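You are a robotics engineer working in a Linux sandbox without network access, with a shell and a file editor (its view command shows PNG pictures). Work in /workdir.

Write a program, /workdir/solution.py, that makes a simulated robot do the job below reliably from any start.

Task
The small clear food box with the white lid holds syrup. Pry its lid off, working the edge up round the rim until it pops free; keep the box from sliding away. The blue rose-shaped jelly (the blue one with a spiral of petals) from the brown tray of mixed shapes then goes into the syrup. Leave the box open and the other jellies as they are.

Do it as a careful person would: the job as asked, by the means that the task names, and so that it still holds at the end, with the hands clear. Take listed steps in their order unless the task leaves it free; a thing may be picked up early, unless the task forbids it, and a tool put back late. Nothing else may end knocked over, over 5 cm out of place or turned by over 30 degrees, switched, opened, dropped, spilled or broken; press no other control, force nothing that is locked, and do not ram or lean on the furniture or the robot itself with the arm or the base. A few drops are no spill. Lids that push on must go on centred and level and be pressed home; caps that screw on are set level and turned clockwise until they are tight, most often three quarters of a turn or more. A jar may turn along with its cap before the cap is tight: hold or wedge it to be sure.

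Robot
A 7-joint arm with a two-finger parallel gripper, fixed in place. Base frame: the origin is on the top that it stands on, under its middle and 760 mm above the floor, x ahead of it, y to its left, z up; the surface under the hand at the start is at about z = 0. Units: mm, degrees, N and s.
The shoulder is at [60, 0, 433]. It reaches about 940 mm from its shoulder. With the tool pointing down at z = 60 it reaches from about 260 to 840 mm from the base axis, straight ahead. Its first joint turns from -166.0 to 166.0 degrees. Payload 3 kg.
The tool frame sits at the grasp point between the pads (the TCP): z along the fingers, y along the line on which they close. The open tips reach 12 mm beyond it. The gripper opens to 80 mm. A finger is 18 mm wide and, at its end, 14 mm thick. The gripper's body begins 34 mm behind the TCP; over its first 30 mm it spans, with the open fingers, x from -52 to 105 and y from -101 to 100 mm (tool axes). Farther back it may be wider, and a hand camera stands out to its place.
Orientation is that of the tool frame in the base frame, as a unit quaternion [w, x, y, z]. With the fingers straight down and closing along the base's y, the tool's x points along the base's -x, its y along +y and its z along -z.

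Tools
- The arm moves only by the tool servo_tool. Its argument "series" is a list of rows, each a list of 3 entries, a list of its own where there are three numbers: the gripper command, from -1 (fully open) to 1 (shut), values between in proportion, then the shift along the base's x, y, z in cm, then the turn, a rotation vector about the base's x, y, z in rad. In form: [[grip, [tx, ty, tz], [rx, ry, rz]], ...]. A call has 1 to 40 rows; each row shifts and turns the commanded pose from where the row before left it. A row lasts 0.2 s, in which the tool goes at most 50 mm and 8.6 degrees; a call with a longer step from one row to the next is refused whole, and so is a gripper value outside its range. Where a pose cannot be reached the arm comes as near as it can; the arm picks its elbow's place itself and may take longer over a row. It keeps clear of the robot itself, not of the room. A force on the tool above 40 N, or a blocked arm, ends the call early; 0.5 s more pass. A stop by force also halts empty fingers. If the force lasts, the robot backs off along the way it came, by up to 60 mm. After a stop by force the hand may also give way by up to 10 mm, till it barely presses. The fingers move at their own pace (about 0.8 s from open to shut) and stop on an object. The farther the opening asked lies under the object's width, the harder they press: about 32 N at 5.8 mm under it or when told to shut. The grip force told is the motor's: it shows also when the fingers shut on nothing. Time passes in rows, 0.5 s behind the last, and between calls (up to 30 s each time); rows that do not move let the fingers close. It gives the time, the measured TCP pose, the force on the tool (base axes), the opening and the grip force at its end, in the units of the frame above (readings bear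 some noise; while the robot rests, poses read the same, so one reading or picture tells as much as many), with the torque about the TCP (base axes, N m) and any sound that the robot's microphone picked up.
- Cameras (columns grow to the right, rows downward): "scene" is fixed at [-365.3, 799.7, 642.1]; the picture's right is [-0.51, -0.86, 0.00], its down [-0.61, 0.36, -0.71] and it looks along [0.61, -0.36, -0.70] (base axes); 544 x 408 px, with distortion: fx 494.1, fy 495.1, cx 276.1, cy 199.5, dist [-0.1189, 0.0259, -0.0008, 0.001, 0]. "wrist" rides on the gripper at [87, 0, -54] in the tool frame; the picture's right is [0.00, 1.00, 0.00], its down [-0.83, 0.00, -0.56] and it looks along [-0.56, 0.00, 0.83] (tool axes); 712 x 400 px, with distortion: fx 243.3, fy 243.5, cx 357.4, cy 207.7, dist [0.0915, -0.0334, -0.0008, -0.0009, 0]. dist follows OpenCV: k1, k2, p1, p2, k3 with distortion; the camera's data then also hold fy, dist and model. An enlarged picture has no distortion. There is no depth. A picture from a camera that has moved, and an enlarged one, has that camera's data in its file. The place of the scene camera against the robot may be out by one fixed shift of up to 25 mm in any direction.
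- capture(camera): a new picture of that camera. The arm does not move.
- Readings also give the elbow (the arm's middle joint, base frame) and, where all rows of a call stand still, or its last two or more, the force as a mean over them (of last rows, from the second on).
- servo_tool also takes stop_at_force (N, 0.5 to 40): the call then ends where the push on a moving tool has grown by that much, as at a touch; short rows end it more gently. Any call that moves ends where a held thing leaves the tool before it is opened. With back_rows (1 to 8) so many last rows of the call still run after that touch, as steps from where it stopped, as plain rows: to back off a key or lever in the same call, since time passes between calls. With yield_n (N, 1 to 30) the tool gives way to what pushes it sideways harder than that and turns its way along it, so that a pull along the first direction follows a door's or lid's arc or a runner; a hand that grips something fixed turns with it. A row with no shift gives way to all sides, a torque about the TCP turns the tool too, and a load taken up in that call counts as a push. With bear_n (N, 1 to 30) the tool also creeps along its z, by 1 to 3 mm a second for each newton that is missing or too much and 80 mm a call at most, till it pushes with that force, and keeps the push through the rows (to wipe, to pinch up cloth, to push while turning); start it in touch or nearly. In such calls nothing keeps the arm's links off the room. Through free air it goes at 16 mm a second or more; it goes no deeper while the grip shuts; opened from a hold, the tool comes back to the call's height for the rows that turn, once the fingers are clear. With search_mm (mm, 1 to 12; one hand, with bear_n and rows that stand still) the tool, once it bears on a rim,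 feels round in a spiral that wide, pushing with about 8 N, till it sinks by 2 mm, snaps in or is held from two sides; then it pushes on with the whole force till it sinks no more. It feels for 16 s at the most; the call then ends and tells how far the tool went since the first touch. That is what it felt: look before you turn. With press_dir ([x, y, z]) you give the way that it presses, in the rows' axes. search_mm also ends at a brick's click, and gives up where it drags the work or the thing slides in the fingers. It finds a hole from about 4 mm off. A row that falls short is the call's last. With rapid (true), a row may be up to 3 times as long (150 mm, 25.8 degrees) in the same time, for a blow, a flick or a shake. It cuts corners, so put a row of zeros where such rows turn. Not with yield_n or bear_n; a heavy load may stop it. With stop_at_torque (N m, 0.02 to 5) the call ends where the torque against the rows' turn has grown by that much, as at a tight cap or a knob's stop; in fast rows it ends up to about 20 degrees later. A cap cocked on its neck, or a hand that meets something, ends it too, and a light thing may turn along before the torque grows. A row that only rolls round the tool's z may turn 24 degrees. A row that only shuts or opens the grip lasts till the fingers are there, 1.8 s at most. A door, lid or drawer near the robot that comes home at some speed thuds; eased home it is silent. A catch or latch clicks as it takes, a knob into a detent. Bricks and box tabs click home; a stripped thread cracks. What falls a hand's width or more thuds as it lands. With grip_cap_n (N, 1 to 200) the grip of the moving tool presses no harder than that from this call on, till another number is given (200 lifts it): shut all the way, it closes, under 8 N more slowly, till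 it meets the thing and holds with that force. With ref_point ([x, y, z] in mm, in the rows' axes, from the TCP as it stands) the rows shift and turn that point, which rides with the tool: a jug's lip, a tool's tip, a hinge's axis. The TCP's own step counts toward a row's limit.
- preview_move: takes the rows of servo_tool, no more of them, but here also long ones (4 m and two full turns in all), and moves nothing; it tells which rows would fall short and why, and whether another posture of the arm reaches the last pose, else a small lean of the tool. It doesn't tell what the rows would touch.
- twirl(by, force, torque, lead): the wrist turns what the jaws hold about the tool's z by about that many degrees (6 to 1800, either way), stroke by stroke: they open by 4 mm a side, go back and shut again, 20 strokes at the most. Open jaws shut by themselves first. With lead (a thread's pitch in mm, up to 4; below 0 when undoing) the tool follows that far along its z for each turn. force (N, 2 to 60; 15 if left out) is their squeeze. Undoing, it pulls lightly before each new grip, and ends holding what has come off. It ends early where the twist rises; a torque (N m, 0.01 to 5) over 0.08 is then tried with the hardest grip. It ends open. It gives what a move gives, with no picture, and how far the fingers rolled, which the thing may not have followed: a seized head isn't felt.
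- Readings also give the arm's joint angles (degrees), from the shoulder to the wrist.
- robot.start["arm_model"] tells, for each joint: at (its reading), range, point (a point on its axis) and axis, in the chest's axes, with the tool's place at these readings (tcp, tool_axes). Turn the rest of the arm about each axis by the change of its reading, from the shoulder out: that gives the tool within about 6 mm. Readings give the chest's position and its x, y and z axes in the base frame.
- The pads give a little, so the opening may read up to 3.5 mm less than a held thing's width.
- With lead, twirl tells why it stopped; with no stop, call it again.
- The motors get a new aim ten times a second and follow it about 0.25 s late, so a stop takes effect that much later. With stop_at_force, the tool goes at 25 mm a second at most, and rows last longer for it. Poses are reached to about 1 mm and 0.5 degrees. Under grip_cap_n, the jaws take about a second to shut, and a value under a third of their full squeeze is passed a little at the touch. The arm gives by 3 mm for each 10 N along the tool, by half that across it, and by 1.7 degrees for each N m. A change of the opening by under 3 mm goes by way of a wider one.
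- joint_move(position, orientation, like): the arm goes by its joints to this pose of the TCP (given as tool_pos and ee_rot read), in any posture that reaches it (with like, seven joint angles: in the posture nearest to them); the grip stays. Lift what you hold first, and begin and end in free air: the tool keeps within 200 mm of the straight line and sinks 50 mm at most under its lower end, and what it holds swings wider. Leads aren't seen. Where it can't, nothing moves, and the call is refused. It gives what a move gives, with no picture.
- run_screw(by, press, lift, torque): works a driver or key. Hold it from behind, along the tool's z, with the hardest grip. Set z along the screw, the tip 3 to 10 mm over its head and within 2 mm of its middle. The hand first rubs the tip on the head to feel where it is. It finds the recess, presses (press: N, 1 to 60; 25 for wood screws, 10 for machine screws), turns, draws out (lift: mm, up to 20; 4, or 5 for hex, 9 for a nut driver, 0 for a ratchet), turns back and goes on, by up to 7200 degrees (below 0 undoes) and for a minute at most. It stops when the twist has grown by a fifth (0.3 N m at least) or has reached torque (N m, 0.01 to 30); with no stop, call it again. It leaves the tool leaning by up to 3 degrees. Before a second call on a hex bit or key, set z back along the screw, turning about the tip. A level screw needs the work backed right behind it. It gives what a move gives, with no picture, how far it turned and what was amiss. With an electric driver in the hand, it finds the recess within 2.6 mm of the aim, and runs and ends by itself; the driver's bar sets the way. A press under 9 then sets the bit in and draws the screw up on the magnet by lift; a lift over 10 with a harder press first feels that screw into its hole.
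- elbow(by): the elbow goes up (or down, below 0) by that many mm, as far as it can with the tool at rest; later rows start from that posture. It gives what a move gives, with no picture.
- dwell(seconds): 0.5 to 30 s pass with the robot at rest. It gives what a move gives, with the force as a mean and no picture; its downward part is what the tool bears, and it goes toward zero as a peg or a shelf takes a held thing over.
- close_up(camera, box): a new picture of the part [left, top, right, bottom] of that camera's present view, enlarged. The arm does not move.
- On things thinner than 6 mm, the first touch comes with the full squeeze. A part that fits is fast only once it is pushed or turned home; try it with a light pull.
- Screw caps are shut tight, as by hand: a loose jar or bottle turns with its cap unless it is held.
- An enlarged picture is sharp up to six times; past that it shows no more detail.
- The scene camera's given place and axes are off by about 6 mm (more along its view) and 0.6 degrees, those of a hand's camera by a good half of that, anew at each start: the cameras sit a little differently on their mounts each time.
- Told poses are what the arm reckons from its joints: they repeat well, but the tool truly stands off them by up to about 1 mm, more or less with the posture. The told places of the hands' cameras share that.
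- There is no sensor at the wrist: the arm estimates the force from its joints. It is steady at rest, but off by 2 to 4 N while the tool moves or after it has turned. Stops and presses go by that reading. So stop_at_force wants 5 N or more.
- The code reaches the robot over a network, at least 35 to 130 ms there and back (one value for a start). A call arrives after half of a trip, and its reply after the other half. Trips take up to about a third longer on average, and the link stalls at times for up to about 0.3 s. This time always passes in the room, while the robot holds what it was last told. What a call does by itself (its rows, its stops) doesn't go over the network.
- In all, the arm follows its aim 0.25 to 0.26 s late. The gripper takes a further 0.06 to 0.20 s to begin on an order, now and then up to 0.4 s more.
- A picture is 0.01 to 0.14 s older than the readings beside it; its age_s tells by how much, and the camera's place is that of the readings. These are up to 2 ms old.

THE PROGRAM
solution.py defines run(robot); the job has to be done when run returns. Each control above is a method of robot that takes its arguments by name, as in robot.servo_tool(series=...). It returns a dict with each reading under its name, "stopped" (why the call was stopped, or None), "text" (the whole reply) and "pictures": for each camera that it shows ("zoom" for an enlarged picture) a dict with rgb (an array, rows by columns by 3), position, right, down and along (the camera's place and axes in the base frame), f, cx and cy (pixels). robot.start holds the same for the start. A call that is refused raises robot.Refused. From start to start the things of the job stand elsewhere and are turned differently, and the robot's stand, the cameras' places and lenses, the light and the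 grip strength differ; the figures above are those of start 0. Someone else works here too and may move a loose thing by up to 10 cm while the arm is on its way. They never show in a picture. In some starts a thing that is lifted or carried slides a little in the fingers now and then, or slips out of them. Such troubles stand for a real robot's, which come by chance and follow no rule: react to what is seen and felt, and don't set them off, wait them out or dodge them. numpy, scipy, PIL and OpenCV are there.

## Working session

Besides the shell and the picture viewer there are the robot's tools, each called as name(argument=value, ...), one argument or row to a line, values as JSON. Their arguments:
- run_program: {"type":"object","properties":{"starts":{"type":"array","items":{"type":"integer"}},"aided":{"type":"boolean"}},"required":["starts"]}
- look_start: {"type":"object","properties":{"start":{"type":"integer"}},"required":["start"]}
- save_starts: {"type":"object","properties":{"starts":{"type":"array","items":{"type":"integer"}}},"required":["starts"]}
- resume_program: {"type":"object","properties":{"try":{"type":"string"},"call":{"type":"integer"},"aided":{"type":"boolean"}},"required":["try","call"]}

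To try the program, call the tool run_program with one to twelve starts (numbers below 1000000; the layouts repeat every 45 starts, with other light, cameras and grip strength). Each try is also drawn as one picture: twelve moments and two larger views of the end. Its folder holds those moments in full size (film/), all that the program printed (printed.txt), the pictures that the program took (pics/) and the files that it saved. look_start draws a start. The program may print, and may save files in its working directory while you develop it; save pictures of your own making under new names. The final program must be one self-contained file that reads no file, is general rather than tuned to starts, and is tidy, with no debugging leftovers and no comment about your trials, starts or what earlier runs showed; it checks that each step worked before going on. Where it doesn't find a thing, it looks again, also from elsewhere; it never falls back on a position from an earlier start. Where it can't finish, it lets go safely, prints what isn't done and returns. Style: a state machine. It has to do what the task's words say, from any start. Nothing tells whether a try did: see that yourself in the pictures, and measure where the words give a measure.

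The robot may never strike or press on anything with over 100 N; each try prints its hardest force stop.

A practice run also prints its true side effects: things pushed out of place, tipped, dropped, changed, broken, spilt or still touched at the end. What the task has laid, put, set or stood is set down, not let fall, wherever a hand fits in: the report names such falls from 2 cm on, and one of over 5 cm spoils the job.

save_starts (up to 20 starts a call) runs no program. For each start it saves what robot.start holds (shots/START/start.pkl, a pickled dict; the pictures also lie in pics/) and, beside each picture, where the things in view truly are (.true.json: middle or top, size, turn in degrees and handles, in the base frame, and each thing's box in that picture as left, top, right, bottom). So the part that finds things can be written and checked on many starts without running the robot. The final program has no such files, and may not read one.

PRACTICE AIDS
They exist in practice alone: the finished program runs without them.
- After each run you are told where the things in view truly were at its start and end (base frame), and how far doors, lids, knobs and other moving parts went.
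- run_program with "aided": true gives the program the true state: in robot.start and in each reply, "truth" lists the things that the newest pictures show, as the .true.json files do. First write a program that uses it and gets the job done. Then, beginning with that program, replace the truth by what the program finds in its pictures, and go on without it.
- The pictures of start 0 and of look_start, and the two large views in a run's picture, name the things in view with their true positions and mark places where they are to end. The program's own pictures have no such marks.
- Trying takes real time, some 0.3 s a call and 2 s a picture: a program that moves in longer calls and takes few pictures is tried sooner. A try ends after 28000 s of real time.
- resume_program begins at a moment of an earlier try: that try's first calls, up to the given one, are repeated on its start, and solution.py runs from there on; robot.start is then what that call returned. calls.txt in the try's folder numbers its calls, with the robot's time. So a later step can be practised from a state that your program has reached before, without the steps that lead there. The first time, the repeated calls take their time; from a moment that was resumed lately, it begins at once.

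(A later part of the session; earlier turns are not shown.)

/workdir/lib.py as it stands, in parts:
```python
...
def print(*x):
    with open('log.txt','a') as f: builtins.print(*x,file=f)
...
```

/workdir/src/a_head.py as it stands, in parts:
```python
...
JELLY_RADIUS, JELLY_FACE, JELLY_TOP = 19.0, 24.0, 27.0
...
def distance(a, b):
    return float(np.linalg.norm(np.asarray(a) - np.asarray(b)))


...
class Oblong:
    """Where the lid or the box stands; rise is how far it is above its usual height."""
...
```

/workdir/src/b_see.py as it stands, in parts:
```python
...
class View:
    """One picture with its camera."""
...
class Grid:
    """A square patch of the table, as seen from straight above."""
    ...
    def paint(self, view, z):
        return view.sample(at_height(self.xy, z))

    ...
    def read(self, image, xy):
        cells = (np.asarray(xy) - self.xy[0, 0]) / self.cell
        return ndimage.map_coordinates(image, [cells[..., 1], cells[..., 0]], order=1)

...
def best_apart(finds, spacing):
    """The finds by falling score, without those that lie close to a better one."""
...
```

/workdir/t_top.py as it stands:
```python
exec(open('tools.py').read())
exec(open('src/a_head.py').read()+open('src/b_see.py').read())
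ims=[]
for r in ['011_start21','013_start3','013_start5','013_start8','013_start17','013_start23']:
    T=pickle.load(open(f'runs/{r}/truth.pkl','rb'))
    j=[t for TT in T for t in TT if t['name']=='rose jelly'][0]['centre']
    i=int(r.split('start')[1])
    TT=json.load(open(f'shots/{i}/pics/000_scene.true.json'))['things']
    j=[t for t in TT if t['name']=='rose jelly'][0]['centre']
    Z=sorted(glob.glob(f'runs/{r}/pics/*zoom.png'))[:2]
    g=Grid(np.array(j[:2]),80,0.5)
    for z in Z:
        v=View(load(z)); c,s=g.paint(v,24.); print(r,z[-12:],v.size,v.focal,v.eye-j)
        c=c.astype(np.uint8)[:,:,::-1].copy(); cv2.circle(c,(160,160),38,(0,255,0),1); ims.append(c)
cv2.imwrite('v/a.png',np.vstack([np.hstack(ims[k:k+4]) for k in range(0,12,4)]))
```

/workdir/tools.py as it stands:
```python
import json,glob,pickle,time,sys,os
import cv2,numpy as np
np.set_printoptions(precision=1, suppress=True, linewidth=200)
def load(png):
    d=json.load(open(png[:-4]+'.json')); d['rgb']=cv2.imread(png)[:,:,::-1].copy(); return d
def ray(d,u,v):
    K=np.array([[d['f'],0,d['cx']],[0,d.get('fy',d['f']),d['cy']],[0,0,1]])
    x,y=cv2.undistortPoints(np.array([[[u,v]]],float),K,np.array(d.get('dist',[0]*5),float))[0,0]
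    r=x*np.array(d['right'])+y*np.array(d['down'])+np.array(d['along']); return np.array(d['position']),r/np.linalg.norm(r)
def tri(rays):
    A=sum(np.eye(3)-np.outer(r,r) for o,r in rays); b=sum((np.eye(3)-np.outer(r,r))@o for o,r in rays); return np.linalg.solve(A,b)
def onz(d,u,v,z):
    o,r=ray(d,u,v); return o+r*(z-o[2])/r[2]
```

View /workdir/v/a.png

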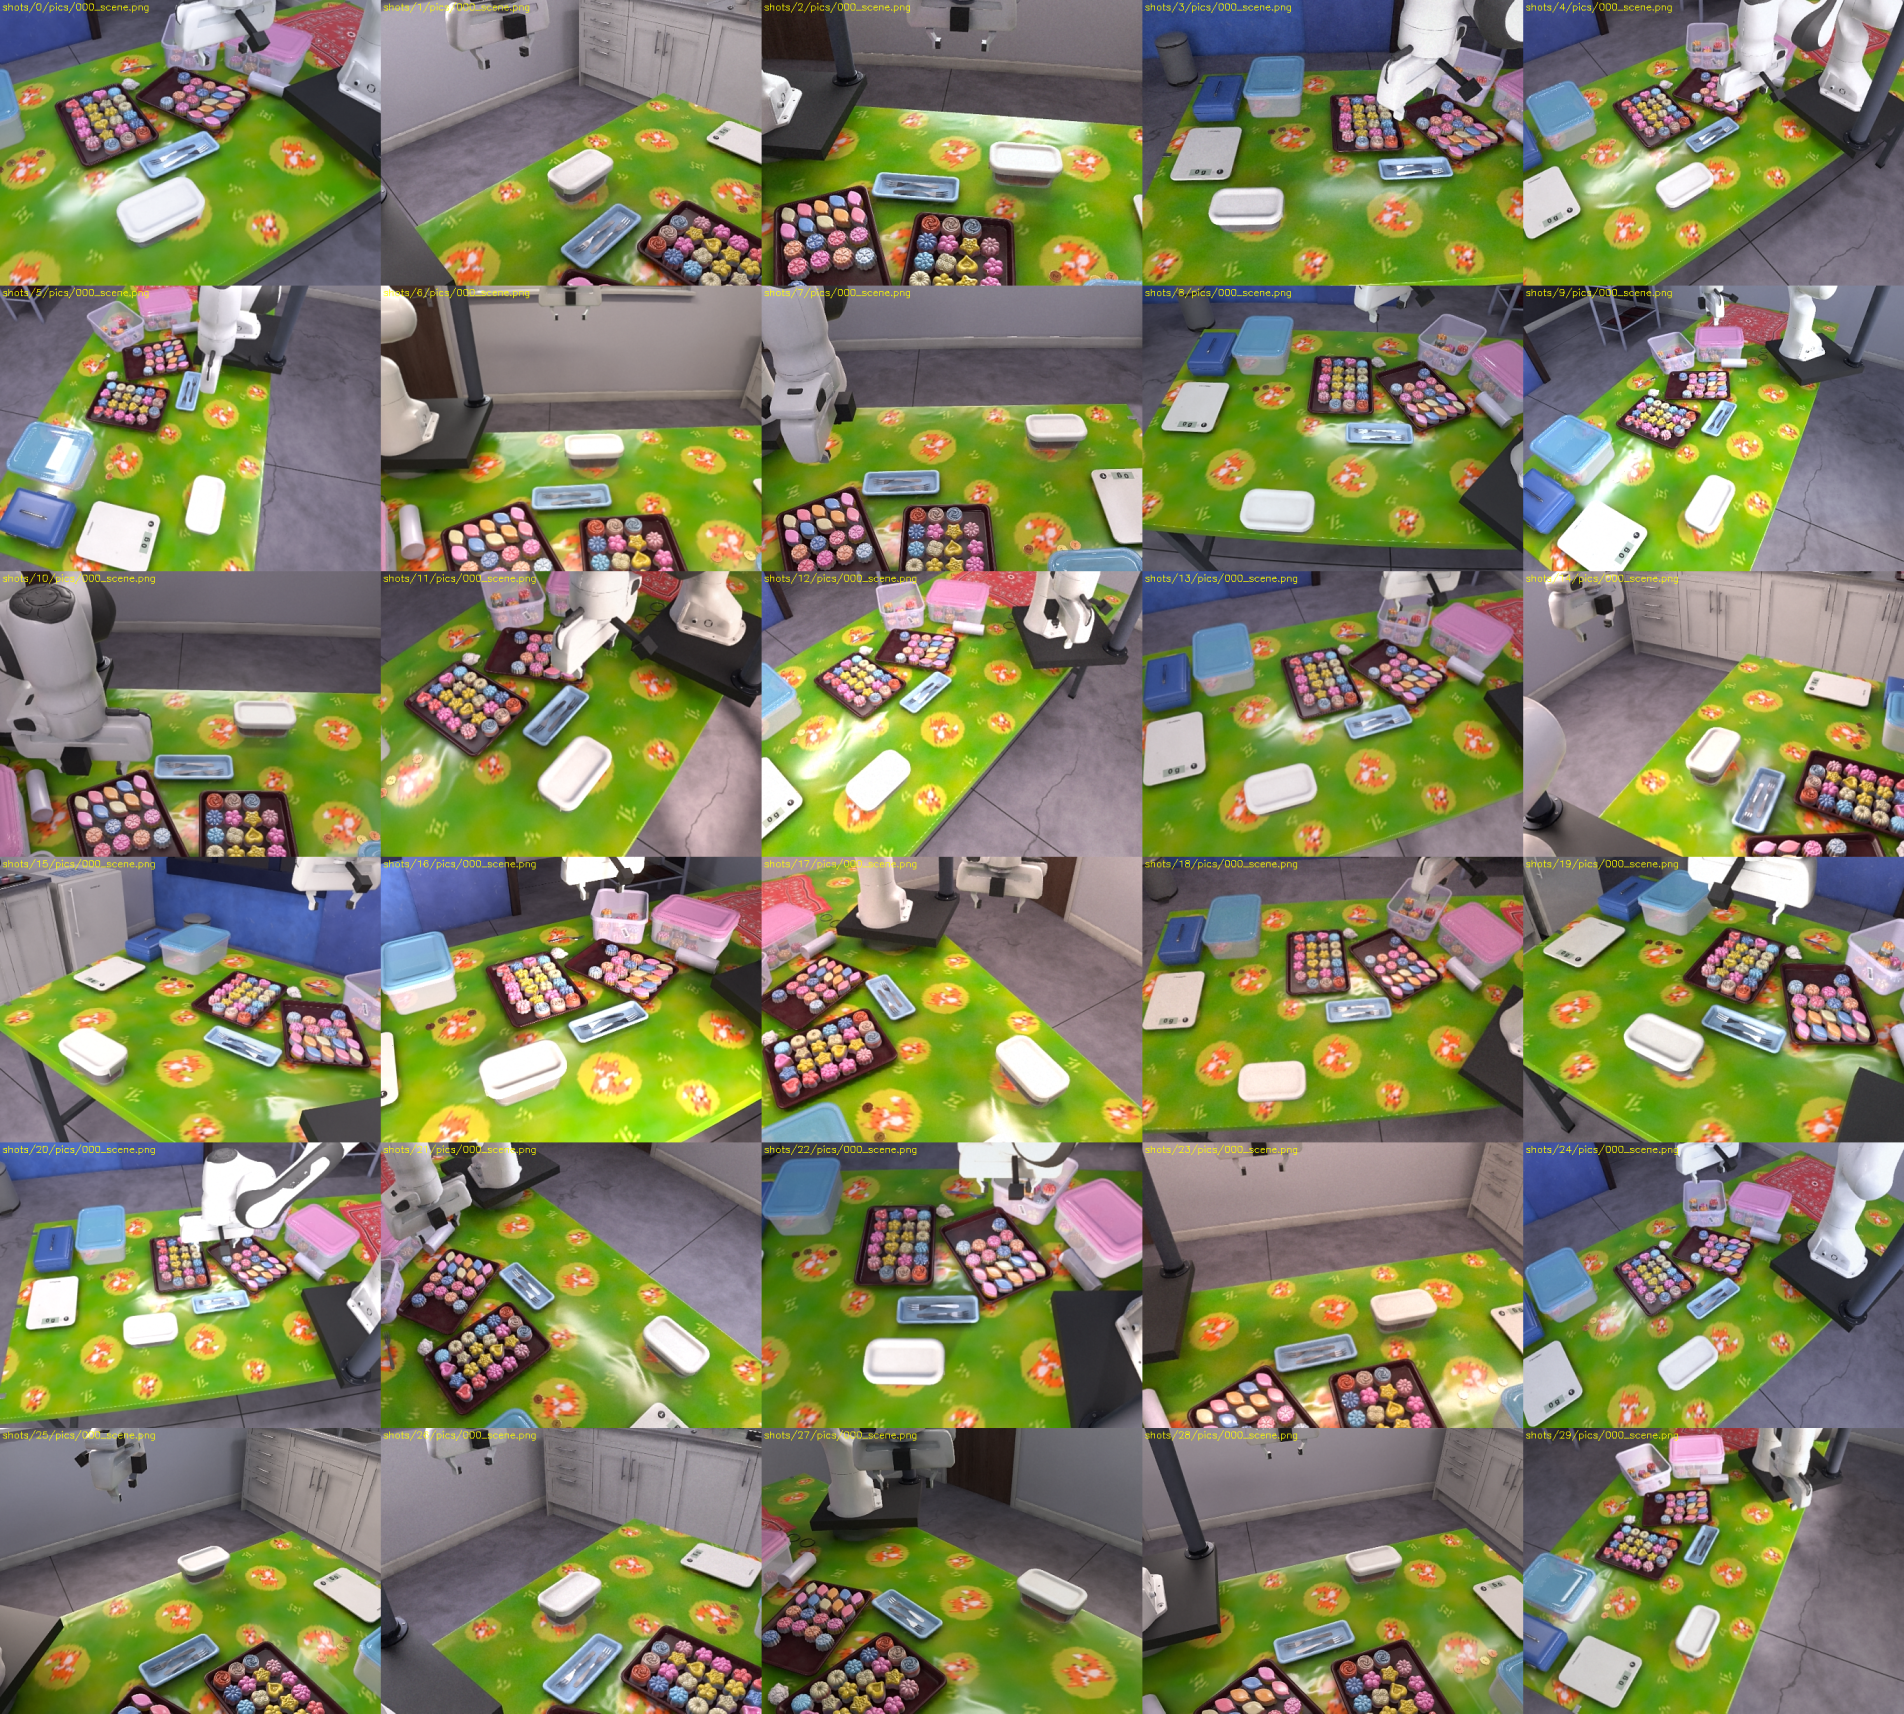

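```bash
cd /workdir && sed -i '/truth.pkl/d;/for TT in T for/d' t_top.py && rm v/a.png; python3 t_top.py
```

```text
011_start21 029_zoom.png [712 398] [568.8 568.8] [  1.9  53.6 200.1]
011_start21 033_zoom.png [712 398] [549.3 549.3] [  2.1 -49.7 199.4]
013_start3 030_zoom.png [712 398] [574.8 574.8] [-40.8  33.6 201. ]
013_start3 034_zoom.png [712 398] [569.2 569.2] [ 41.  -31.5 200.2]
013_start5 028_zoom.png [712 398] [572. 572.] [-50.9  -6.8 200.9]
013_start5 032_zoom.png [712 398] [566.1 566.1] [ 49.8   7.  200.7]
013_start8 029_zoom.png [712 398] [572.4 572.4] [-37.2  35.2 200. ]
013_start8 033_zoom.png [712 398] [578.5 578.5] [ 39.1 -33.2 200.8]
013_start17 032_zoom.png [712 398] [578.9 578.9] [-37.5  35.2 200.7]
013_start17 036_zoom.png [712 398] [572.8 572.8] [ 38.7 -32.1 200.9]
013_start23 028_zoom.png [712 398] [576. 576.] [-47.8 -11.7 201.5]
013_start23 032_zoom.png [712 398] [587.6 587.6] [ 51.8  10.9 200.7]
```

View /workdir/v/a.png

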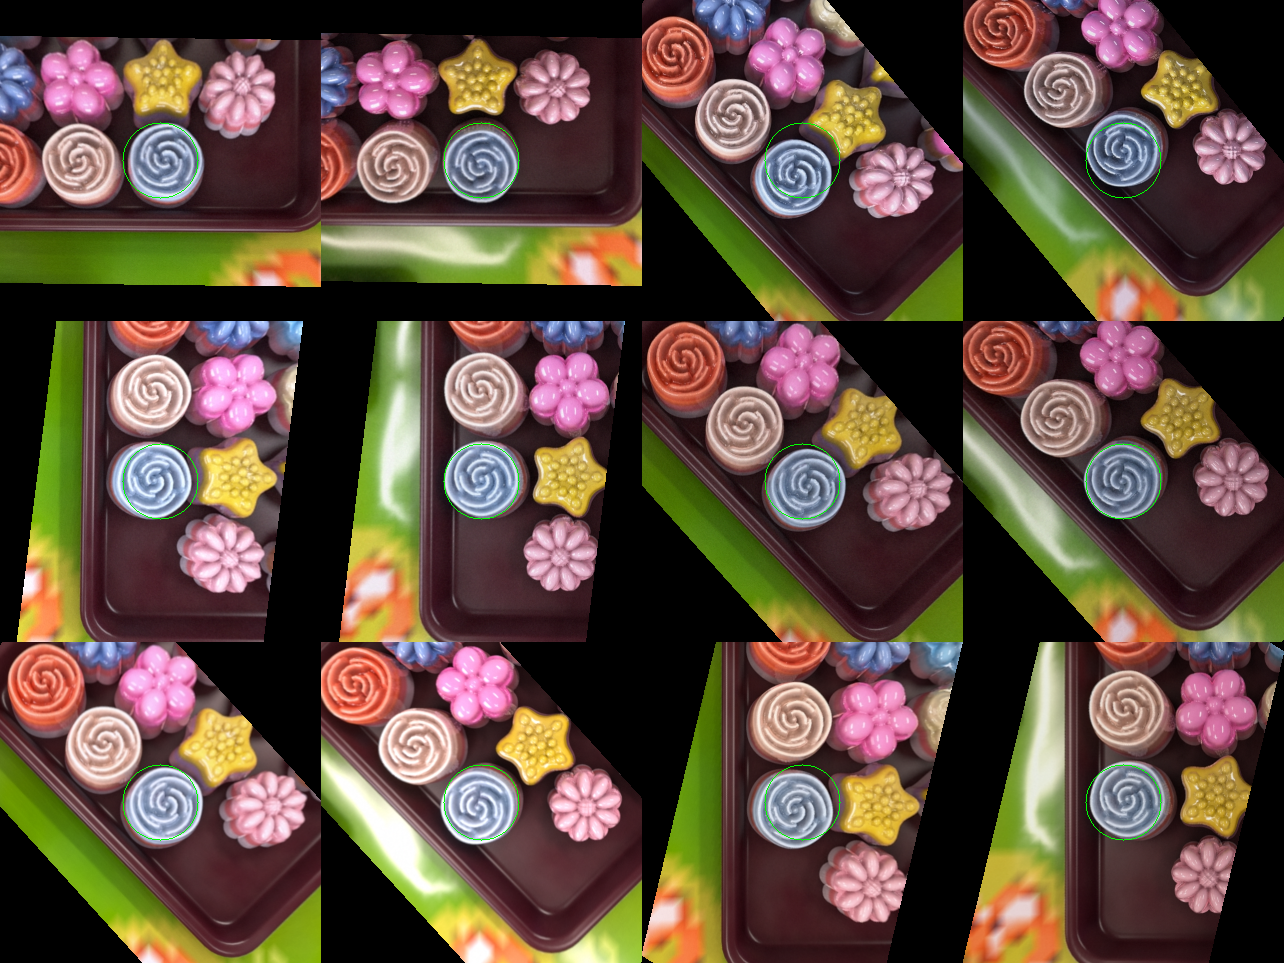

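```bash
cd /workdir && cat > src/c_jelly.py <<'E'
@dataclass
class Spot:
    centre: np.ndarray
    score: float


def is_blue(colours):
    red, green, blue = np.moveaxis(colours, -1, 0)
    return (blue > 1.08 * red + 4) & (blue > green) & (green > 0.97 * red) & (blue > 60)


def is_brown(colours):
    red, green, blue = np.moveaxis(colours, -1, 0)
    return (red > 1.08 * green) & (blue > 0.75 * green) & (red < 110) & (red > 0.9 * blue)


def ring_mean(grid, image, inner, outer, weight=lambda angles: 1.0):
    """The mean of the image over a ring round each cell."""
    x, y = np.moveaxis(Grid(0, outer, grid.cell).offsets, -1, 0)
    ring = (np.hypot(x, y) >= inner) & (np.hypot(x, y) <= outer)
    return cv2.filter2D(image.astype(np.float32), -1, ring * weight(np.arctan2(y, x)) / ring.sum())


def spiral_map(grid, colours):
    """Near 1 where ridges run round a cell, as on a rose; below 0 where they run out from it."""
    shade = np.sqrt(colours.mean(axis=2))
    blur = max(0.7, 0.6 / grid.cell)
    slope = (ndimage.gaussian_filter(shade, blur, order=(0, 1))
             + 1j * ndimage.gaussian_filter(shade, blur, order=(1, 0)))
    strength, twice = np.abs(slope), 2 * np.angle(slope)
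    circling = (ring_mean(grid, strength * np.cos(twice), 4, 15, lambda angles: np.cos(2 * angles))
                + ring_mean(grid, strength * np.sin(twice), 4, 15, lambda angles: np.sin(2 * angles)))
    return circling / (ring_mean(grid, strength, 4, 15) + 0.02 * grid.cell)


def find_blue_jellies(view, grid, z=JELLY_FACE):
    """Blue things of a jelly's size, scored by how well their top shows a spiral."""
    colours, _ = grid.paint(view, z)
    blue = is_blue(cv2.GaussianBlur(colours, None, 1 / grid.cell))
    disc = ring_mean(grid, blue, 0, JELLY_RADIUS) - ring_mean(grid, blue, JELLY_RADIUS + 2, JELLY_RADIUS + 10)
    peaks = (disc > 0.35) & (disc == cv2.dilate(disc, grid.disc(20)))
    spiral = cv2.dilate(spiral_map(grid, colours), grid.disc(6))
    return best_apart([Spot(xy, score) for xy, score in zip(grid.xy[peaks], spiral[peaks])], 25)


E
cat > t_rose.py <<'E'
exec(open('tools.py').read())
exec(open('src/a_head.py').read()+open('src/b_see.py').read()+open('src/c_jelly.py').read())
def truth(i):
    TT=json.load(open(f'shots/{i%45}/pics/000_scene.true.json'))['things']
    return np.array([t for t in TT if t['name']=='rose jelly'][0]['centre'][:2])
G=Grid(np.array([300.,0]),1050,2.)
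for i in range(30):
    j=truth(i);o=[]
    for c in('scene','wrist'):
        t0=time.time()
        L=find_blue_jellies(View(load(f'shots/{i}/pics/000_{c}.png')),G)
        k=[n for n,l in enumerate(L) if distance(l.centre,j)<35]
        o.append(f"{c[0]} n{len(L)} rank{k} "+' '.join(f'{l.score:.2f}' for l in L[:3])+(f' e{distance(L[k[0]].centre,j):.0f} s{L[k[0]].score:.2f}' if k else ''))
    print(i,' | '.join(o),f'{time.time()-t0:.1f}')
for r in ['011_start21','013_start3','013_start5','013_start8','013_start17','013_start23']:
    j=truth(int(r.split('start')[1]))
    P=sorted(glob.glob(f'runs/{r}/pics/*.png'))[6:12]
    for p in P:
        v=View(load(p)); t0=time.time(); L=find_blue_jellies(v,Grid(j,200,0.5))
        print(r,p[-13:],round(v.eye[2]),[(np.round(l.centre-j,1).tolist(),round(float(l.score),2)) for l in L[:3]],f'{time.time()-t0:.1f}')
E
python3 t_rose.py
```

```text
0 s n56 rank[18] 0.68 0.67 0.66 e5 s0.28 | w n48 rank[17] 0.73 0.70 0.68 e6 s0.31 0.4
1 s n7 rank[1] 0.50 0.30 0.28 e26 s0.30 | w n27 rank[11] 0.67 0.62 0.60 e2 s0.37 0.4
2 s n12 rank[6] 0.73 0.67 0.52 e24 s0.34 | w n30 rank[26] 0.64 0.60 0.57 e6 s0.08 0.4
3 s n34 rank[15] 0.56 0.50 0.46 e18 s0.25 | w n27 rank[26] 0.57 0.56 0.56 e14 s-0.08 0.4
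4 s n32 rank[] 0.66 0.56 0.51 | w n24 rank[18] 0.68 0.63 0.59 e8 s0.29 0.4
5 s n45 rank[37] 0.74 0.70 0.69 e9 s0.07 | w n34 rank[28] 0.79 0.73 0.70 e4 s0.07 0.4
6 s n11 rank[3] 0.79 0.74 0.45 e11 s0.45 | w n20 rank[14] 0.72 0.65 0.63 e12 s0.24 0.4
7 s n13 rank[3] 0.74 0.68 0.50 e17 s0.40 | w n24 rank[3] 0.76 0.53 0.47 e4 s0.45 0.4
8 s n90 rank[37] 0.68 0.66 0.66 e26 s0.25 | w n25 rank[8] 0.60 0.51 0.44 e5 s0.33 0.4
9 s n82 rank[69] 0.76 0.59 0.56 e4 s0.06 | w n22 rank[] 0.77 0.77 0.65 0.4
10 s n12 rank[6] 0.79 0.75 0.56 e20 s0.34 | w n23 rank[7] 0.76 0.64 0.61 e1 s0.35 0.4
11 s n12 rank[4] 0.54 0.42 0.38 e17 s0.35 | w n23 rank[18] 0.66 0.56 0.55 e4 s0.16 0.4
12 s n28 rank[15] 0.71 0.62 0.56 e15 s0.23 | w n26 rank[15] 0.67 0.64 0.64 e5 s0.21 0.4
13 s n17 rank[10] 0.71 0.66 0.55 e9 s0.27 | w n21 rank[13] 0.75 0.74 0.69 e4 s0.32 0.4
14 s n10 rank[5] 0.55 0.37 0.30 e29 s0.12 | w n18 rank[12] 0.62 0.60 0.58 e2 s0.27 0.4
15 s n18 rank[15] 0.66 0.65 0.61 e29 s0.11 | w n26 rank[24] 0.76 0.74 0.62 e4 s-0.01 0.4
16 s n19 rank[] 0.49 0.48 0.41 | w n16 rank[4] 0.70 0.69 0.68 e2 s0.49 0.4
17 s n17 rank[5] 0.70 0.68 0.48 e22 s0.42 | w n27 rank[16] 0.75 0.70 0.69 e7 s0.23 0.4
18 s n25 rank[11] 0.65 0.63 0.60 e7 s0.33 | w n22 rank[15] 0.78 0.77 0.63 e13 s0.21 0.4
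19 s n23 rank[14] 0.59 0.57 0.55 e20 s0.19 | w n38 rank[16] 0.65 0.61 0.58 e5 s0.26 0.4
20 s n45 rank[25] 0.64 0.63 0.58 e11 s0.24 | w n51 rank[24] 0.73 0.68 0.66 e4 s0.21 0.4
21 s n16 rank[4] 0.71 0.69 0.34 e10 s0.33 | w n24 rank[23] 0.69 0.57 0.55 e2 s-0.05 0.5
22 s n17 rank[9] 0.68 0.67 0.64 e4 s0.16 | w n17 rank[7] 0.72 0.66 0.64 e4 s0.34 0.4
23 s n12 rank[] 0.76 0.70 0.53 | w n21 rank[8] 0.80 0.73 0.67 e11 s0.51 0.4
24 s n120 rank[53] 0.71 0.69 0.68 e10 s0.19 | w n64 rank[21] 0.74 0.72 0.65 e2 s0.26 0.4
25 s n10 rank[6] 0.58 0.56 0.45 e15 s0.24 | w n30 rank[12] 0.54 0.51 0.44 e7 s0.22 0.4
26 s n13 rank[8] 0.61 0.54 0.54 e25 s0.29 | w n26 rank[24] 0.60 0.58 0.56 e9 s0.05 0.5
27 s n13 rank[7] 0.72 0.62 0.38 e26 s0.23 | w n25 rank[8] 0.64 0.63 0.48 e5 s0.25 0.4
28 s n12 rank[5] 0.71 0.56 0.53 e28 s0.35 | w n25 rank[18] 0.63 0.63 0.62 e8 s0.27 0.4
29 s n35 rank[23] 0.68 0.68 0.56 e22 s0.14 | w n24 rank[21] 0.69 0.65 0.64 e1 s0.15 0.4
011_start21 026_wrist.png 353 [([-114.5, 81.5], 0.45), ([-56.5, 124.5], 0.39), ([-86.0, -200.0], 0.36)] 0.3
011_start21 028_wrist.png 213 [([2.0, 1.0], 0.5), ([-81.5, -200.0], 0.22), ([-194.0, -84.0], 0.13)] 0.4
011_start21 /029_zoom.png 213 [([2.5, 1.0], 0.7), ([-83.0, -40.5], -0.4)] 0.3
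011_start21 032_wrist.png 212 [([0.0, 3.0], 0.55), ([-53.5, 116.5], 0.45), ([-53.0, 82.0], 0.39)] 0.3
011_start21 /033_zoom.png 212 [([-0.5, 2.0], 0.7), ([-86.0, -40.0], -0.26)] 0.3
011_start21 035_wrist.png 108 [([0.5, 2.0], 0.57), ([-44.0, 104.5], 0.57), ([-105.0, 104.0], 0.55)] 0.4
013_start3 027_wrist.png 353 [([-137.0, 47.5], 0.45), ([-9.5, 2.0], 0.37), ([-145.5, -21.0], 0.36)] 0.4
013_start3 029_wrist.png 214 [([-4.0, 8.0], 0.56), ([82.0, -188.0], 0.43), ([-81.0, -189.5], 0.19)] 0.4
013_start3 /030_zoom.png 214 [([-4.0, 8.5], 0.7), ([-20.5, -93.0], 0.14)] 0.4
013_start3 033_wrist.png 213 [([0.0, -4.5], 0.62), ([-118.5, 38.5], 0.5), ([-93.0, 14.0], 0.4)] 0.4
013_start3 /034_zoom.png 213 [([-0.5, -5.0], 0.71), ([-30.0, -95.0], -0.09)] 0.4
013_start3 036_wrist.png 108 [([4.0, -2.0], 0.6), ([-99.5, 39.0], 0.58), ([-146.0, -61.5], 0.52)] 0.4
013_start5 025_wrist.png 353 [([-83.5, -119.0], 0.54), ([200.0, -5.5], 0.42), ([200.0, -89.5], 0.4)] 0.4
013_start5 027_wrist.png 214 [([-4.0, -1.0], 0.57), ([200.0, -83.0], 0.39), ([200.0, -1.0], 0.3)] 0.3
013_start5 /028_zoom.png 214 [([-4.5, -0.5], 0.7), ([37.5, -87.5], -0.34)] 0.3
013_start5 031_wrist.png 214 [([0.0, -1.0], 0.59), ([-116.5, -55.5], 0.35), ([87.5, -200.0], 0.3)] 0.3
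013_start5 /032_zoom.png 214 [([0.5, -1.0], 0.7), ([43.5, -88.0], -0.12)] 0.3
013_start5 034_wrist.png 109 [([-2.5, 0.0], 0.54), ([-107.5, -45.5], 0.52), ([-71.5, -43.0], 0.32)] 0.3
013_start8 026_wrist.png 354 [([-139.5, -23.5], 0.5), ([-79.0, -199.0], 0.44), ([86.5, -200.0], 0.39)] 0.3
013_start8 028_wrist.png 213 [([2.0, 3.0], 0.58), ([88.5, -200.0], 0.21), ([152.5, -147.0], 0.17)] 0.3
013_start8 /029_zoom.png 213 [([2.5, 3.0], 0.71), ([-29.0, -89.0], -0.39)] 0.3
013_start8 032_wrist.png 214 [([-0.5, 0.0], 0.57), ([-123.5, 44.0], 0.43), ([-96.0, 18.5], 0.29)] 0.3
013_start8 /033_zoom.png 214 [([-1.0, 0.0], 0.71), ([-30.0, -93.0], -0.06)] 0.3
013_start8 035_wrist.png 108 [([-144.0, 16.5], 0.58), ([-1.0, 0.0], 0.54), ([-113.0, 44.5], 0.51)] 0.3
013_start17 028_wrist.png 353 [([-143.0, -18.0], 0.51), ([-79.0, -200.0], 0.5), ([83.5, -200.0], 0.46)] 0.3
013_start17 031_wrist.png 214 [([1.5, 1.5], 0.51), ([147.0, -145.0], 0.3), ([85.5, -200.0], 0.3)] 0.3
013_start17 /032_zoom.png 214 [([2.0, 2.0], 0.7), ([-29.0, -89.0], -0.37)] 0.3
013_start17 035_wrist.png 214 [([-2.0, 2.5], 0.6), ([-120.0, 44.5], 0.33), ([-95.5, 21.0], 0.28)] 0.3
013_start17 /036_zoom.png 214 [([-2.0, 0.5], 0.7), ([-31.5, -89.0], -0.11)] 0.3
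013_start17 038_wrist.png 109 [([-146.5, 2.0], 0.62), ([-151.0, -61.5], 0.59), ([-0.5, 2.0], 0.57)] 0.3
013_start23 025_wrist.png 354 [([-92.0, -118.5], 0.49), ([-4.0, -2.0], 0.43), ([200.0, -8.0], 0.43)] 0.3
013_start23 027_wrist.png 214 [([-4.5, 2.5], 0.56), ([81.5, -200.0], 0.32), ([200.0, 0.0], 0.2)] 0.3
013_start23 /028_zoom.png 214 [([-4.5, 3.5], 0.71), ([76.5, -82.5], 0.19), ([36.5, -85.5], -0.34)] 0.3
013_start23 031_wrist.png 214 [([2.0, -2.0], 0.62), ([-76.5, -191.5], 0.37), ([-116.0, -55.5], 0.33)] 0.4
013_start23 /032_zoom.png 214 [([2.0, -2.0], 0.7), ([45.0, -89.0], -0.01)] 0.4
013_start23 034_wrist.png 108 [([-110.0, -46.5], 0.56), ([-1.5, -1.0], 0.56), ([-113.5, -90.0], 0.43)] 0.4
```

```bash
cd /workdir && cat > t_top2.py <<'E'
exec(open('tools.py').read())
exec(open('src/a_head.py').read()+open('src/b_see.py').read()+open('src/c_jelly.py').read())
ims=[]
for c in('scene','wrist'):
  for i in range(30):
    TT=json.load(open(f'shots/{i}/pics/000_scene.true.json'))['things']
    j=np.array([t for t in TT if t['name']=='rose jelly'][0]['centre'][:2]); yaw=TT[0]['yaw']
    g=Grid(j,90,1.0); g.xy=j+(g.offsets+[30,30])@Oblong(j,yaw).axes
    col,s=g.paint(View(load(f'shots/{i}/pics/000_{c}.png')),24.)
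    im=col.astype(np.uint8)[:,:,::-1].copy(); cv2.putText(im,f'{c[0]}{i}',(2,12),0,0.45,(255,255,255),1); ims.append(im)
cv2.imwrite('v/a.png',np.vstack([np.hstack(ims[k:k+10]) for k in range(0,60,10)]))
E
python3 t_top2.py
```

```text
(no output)
```

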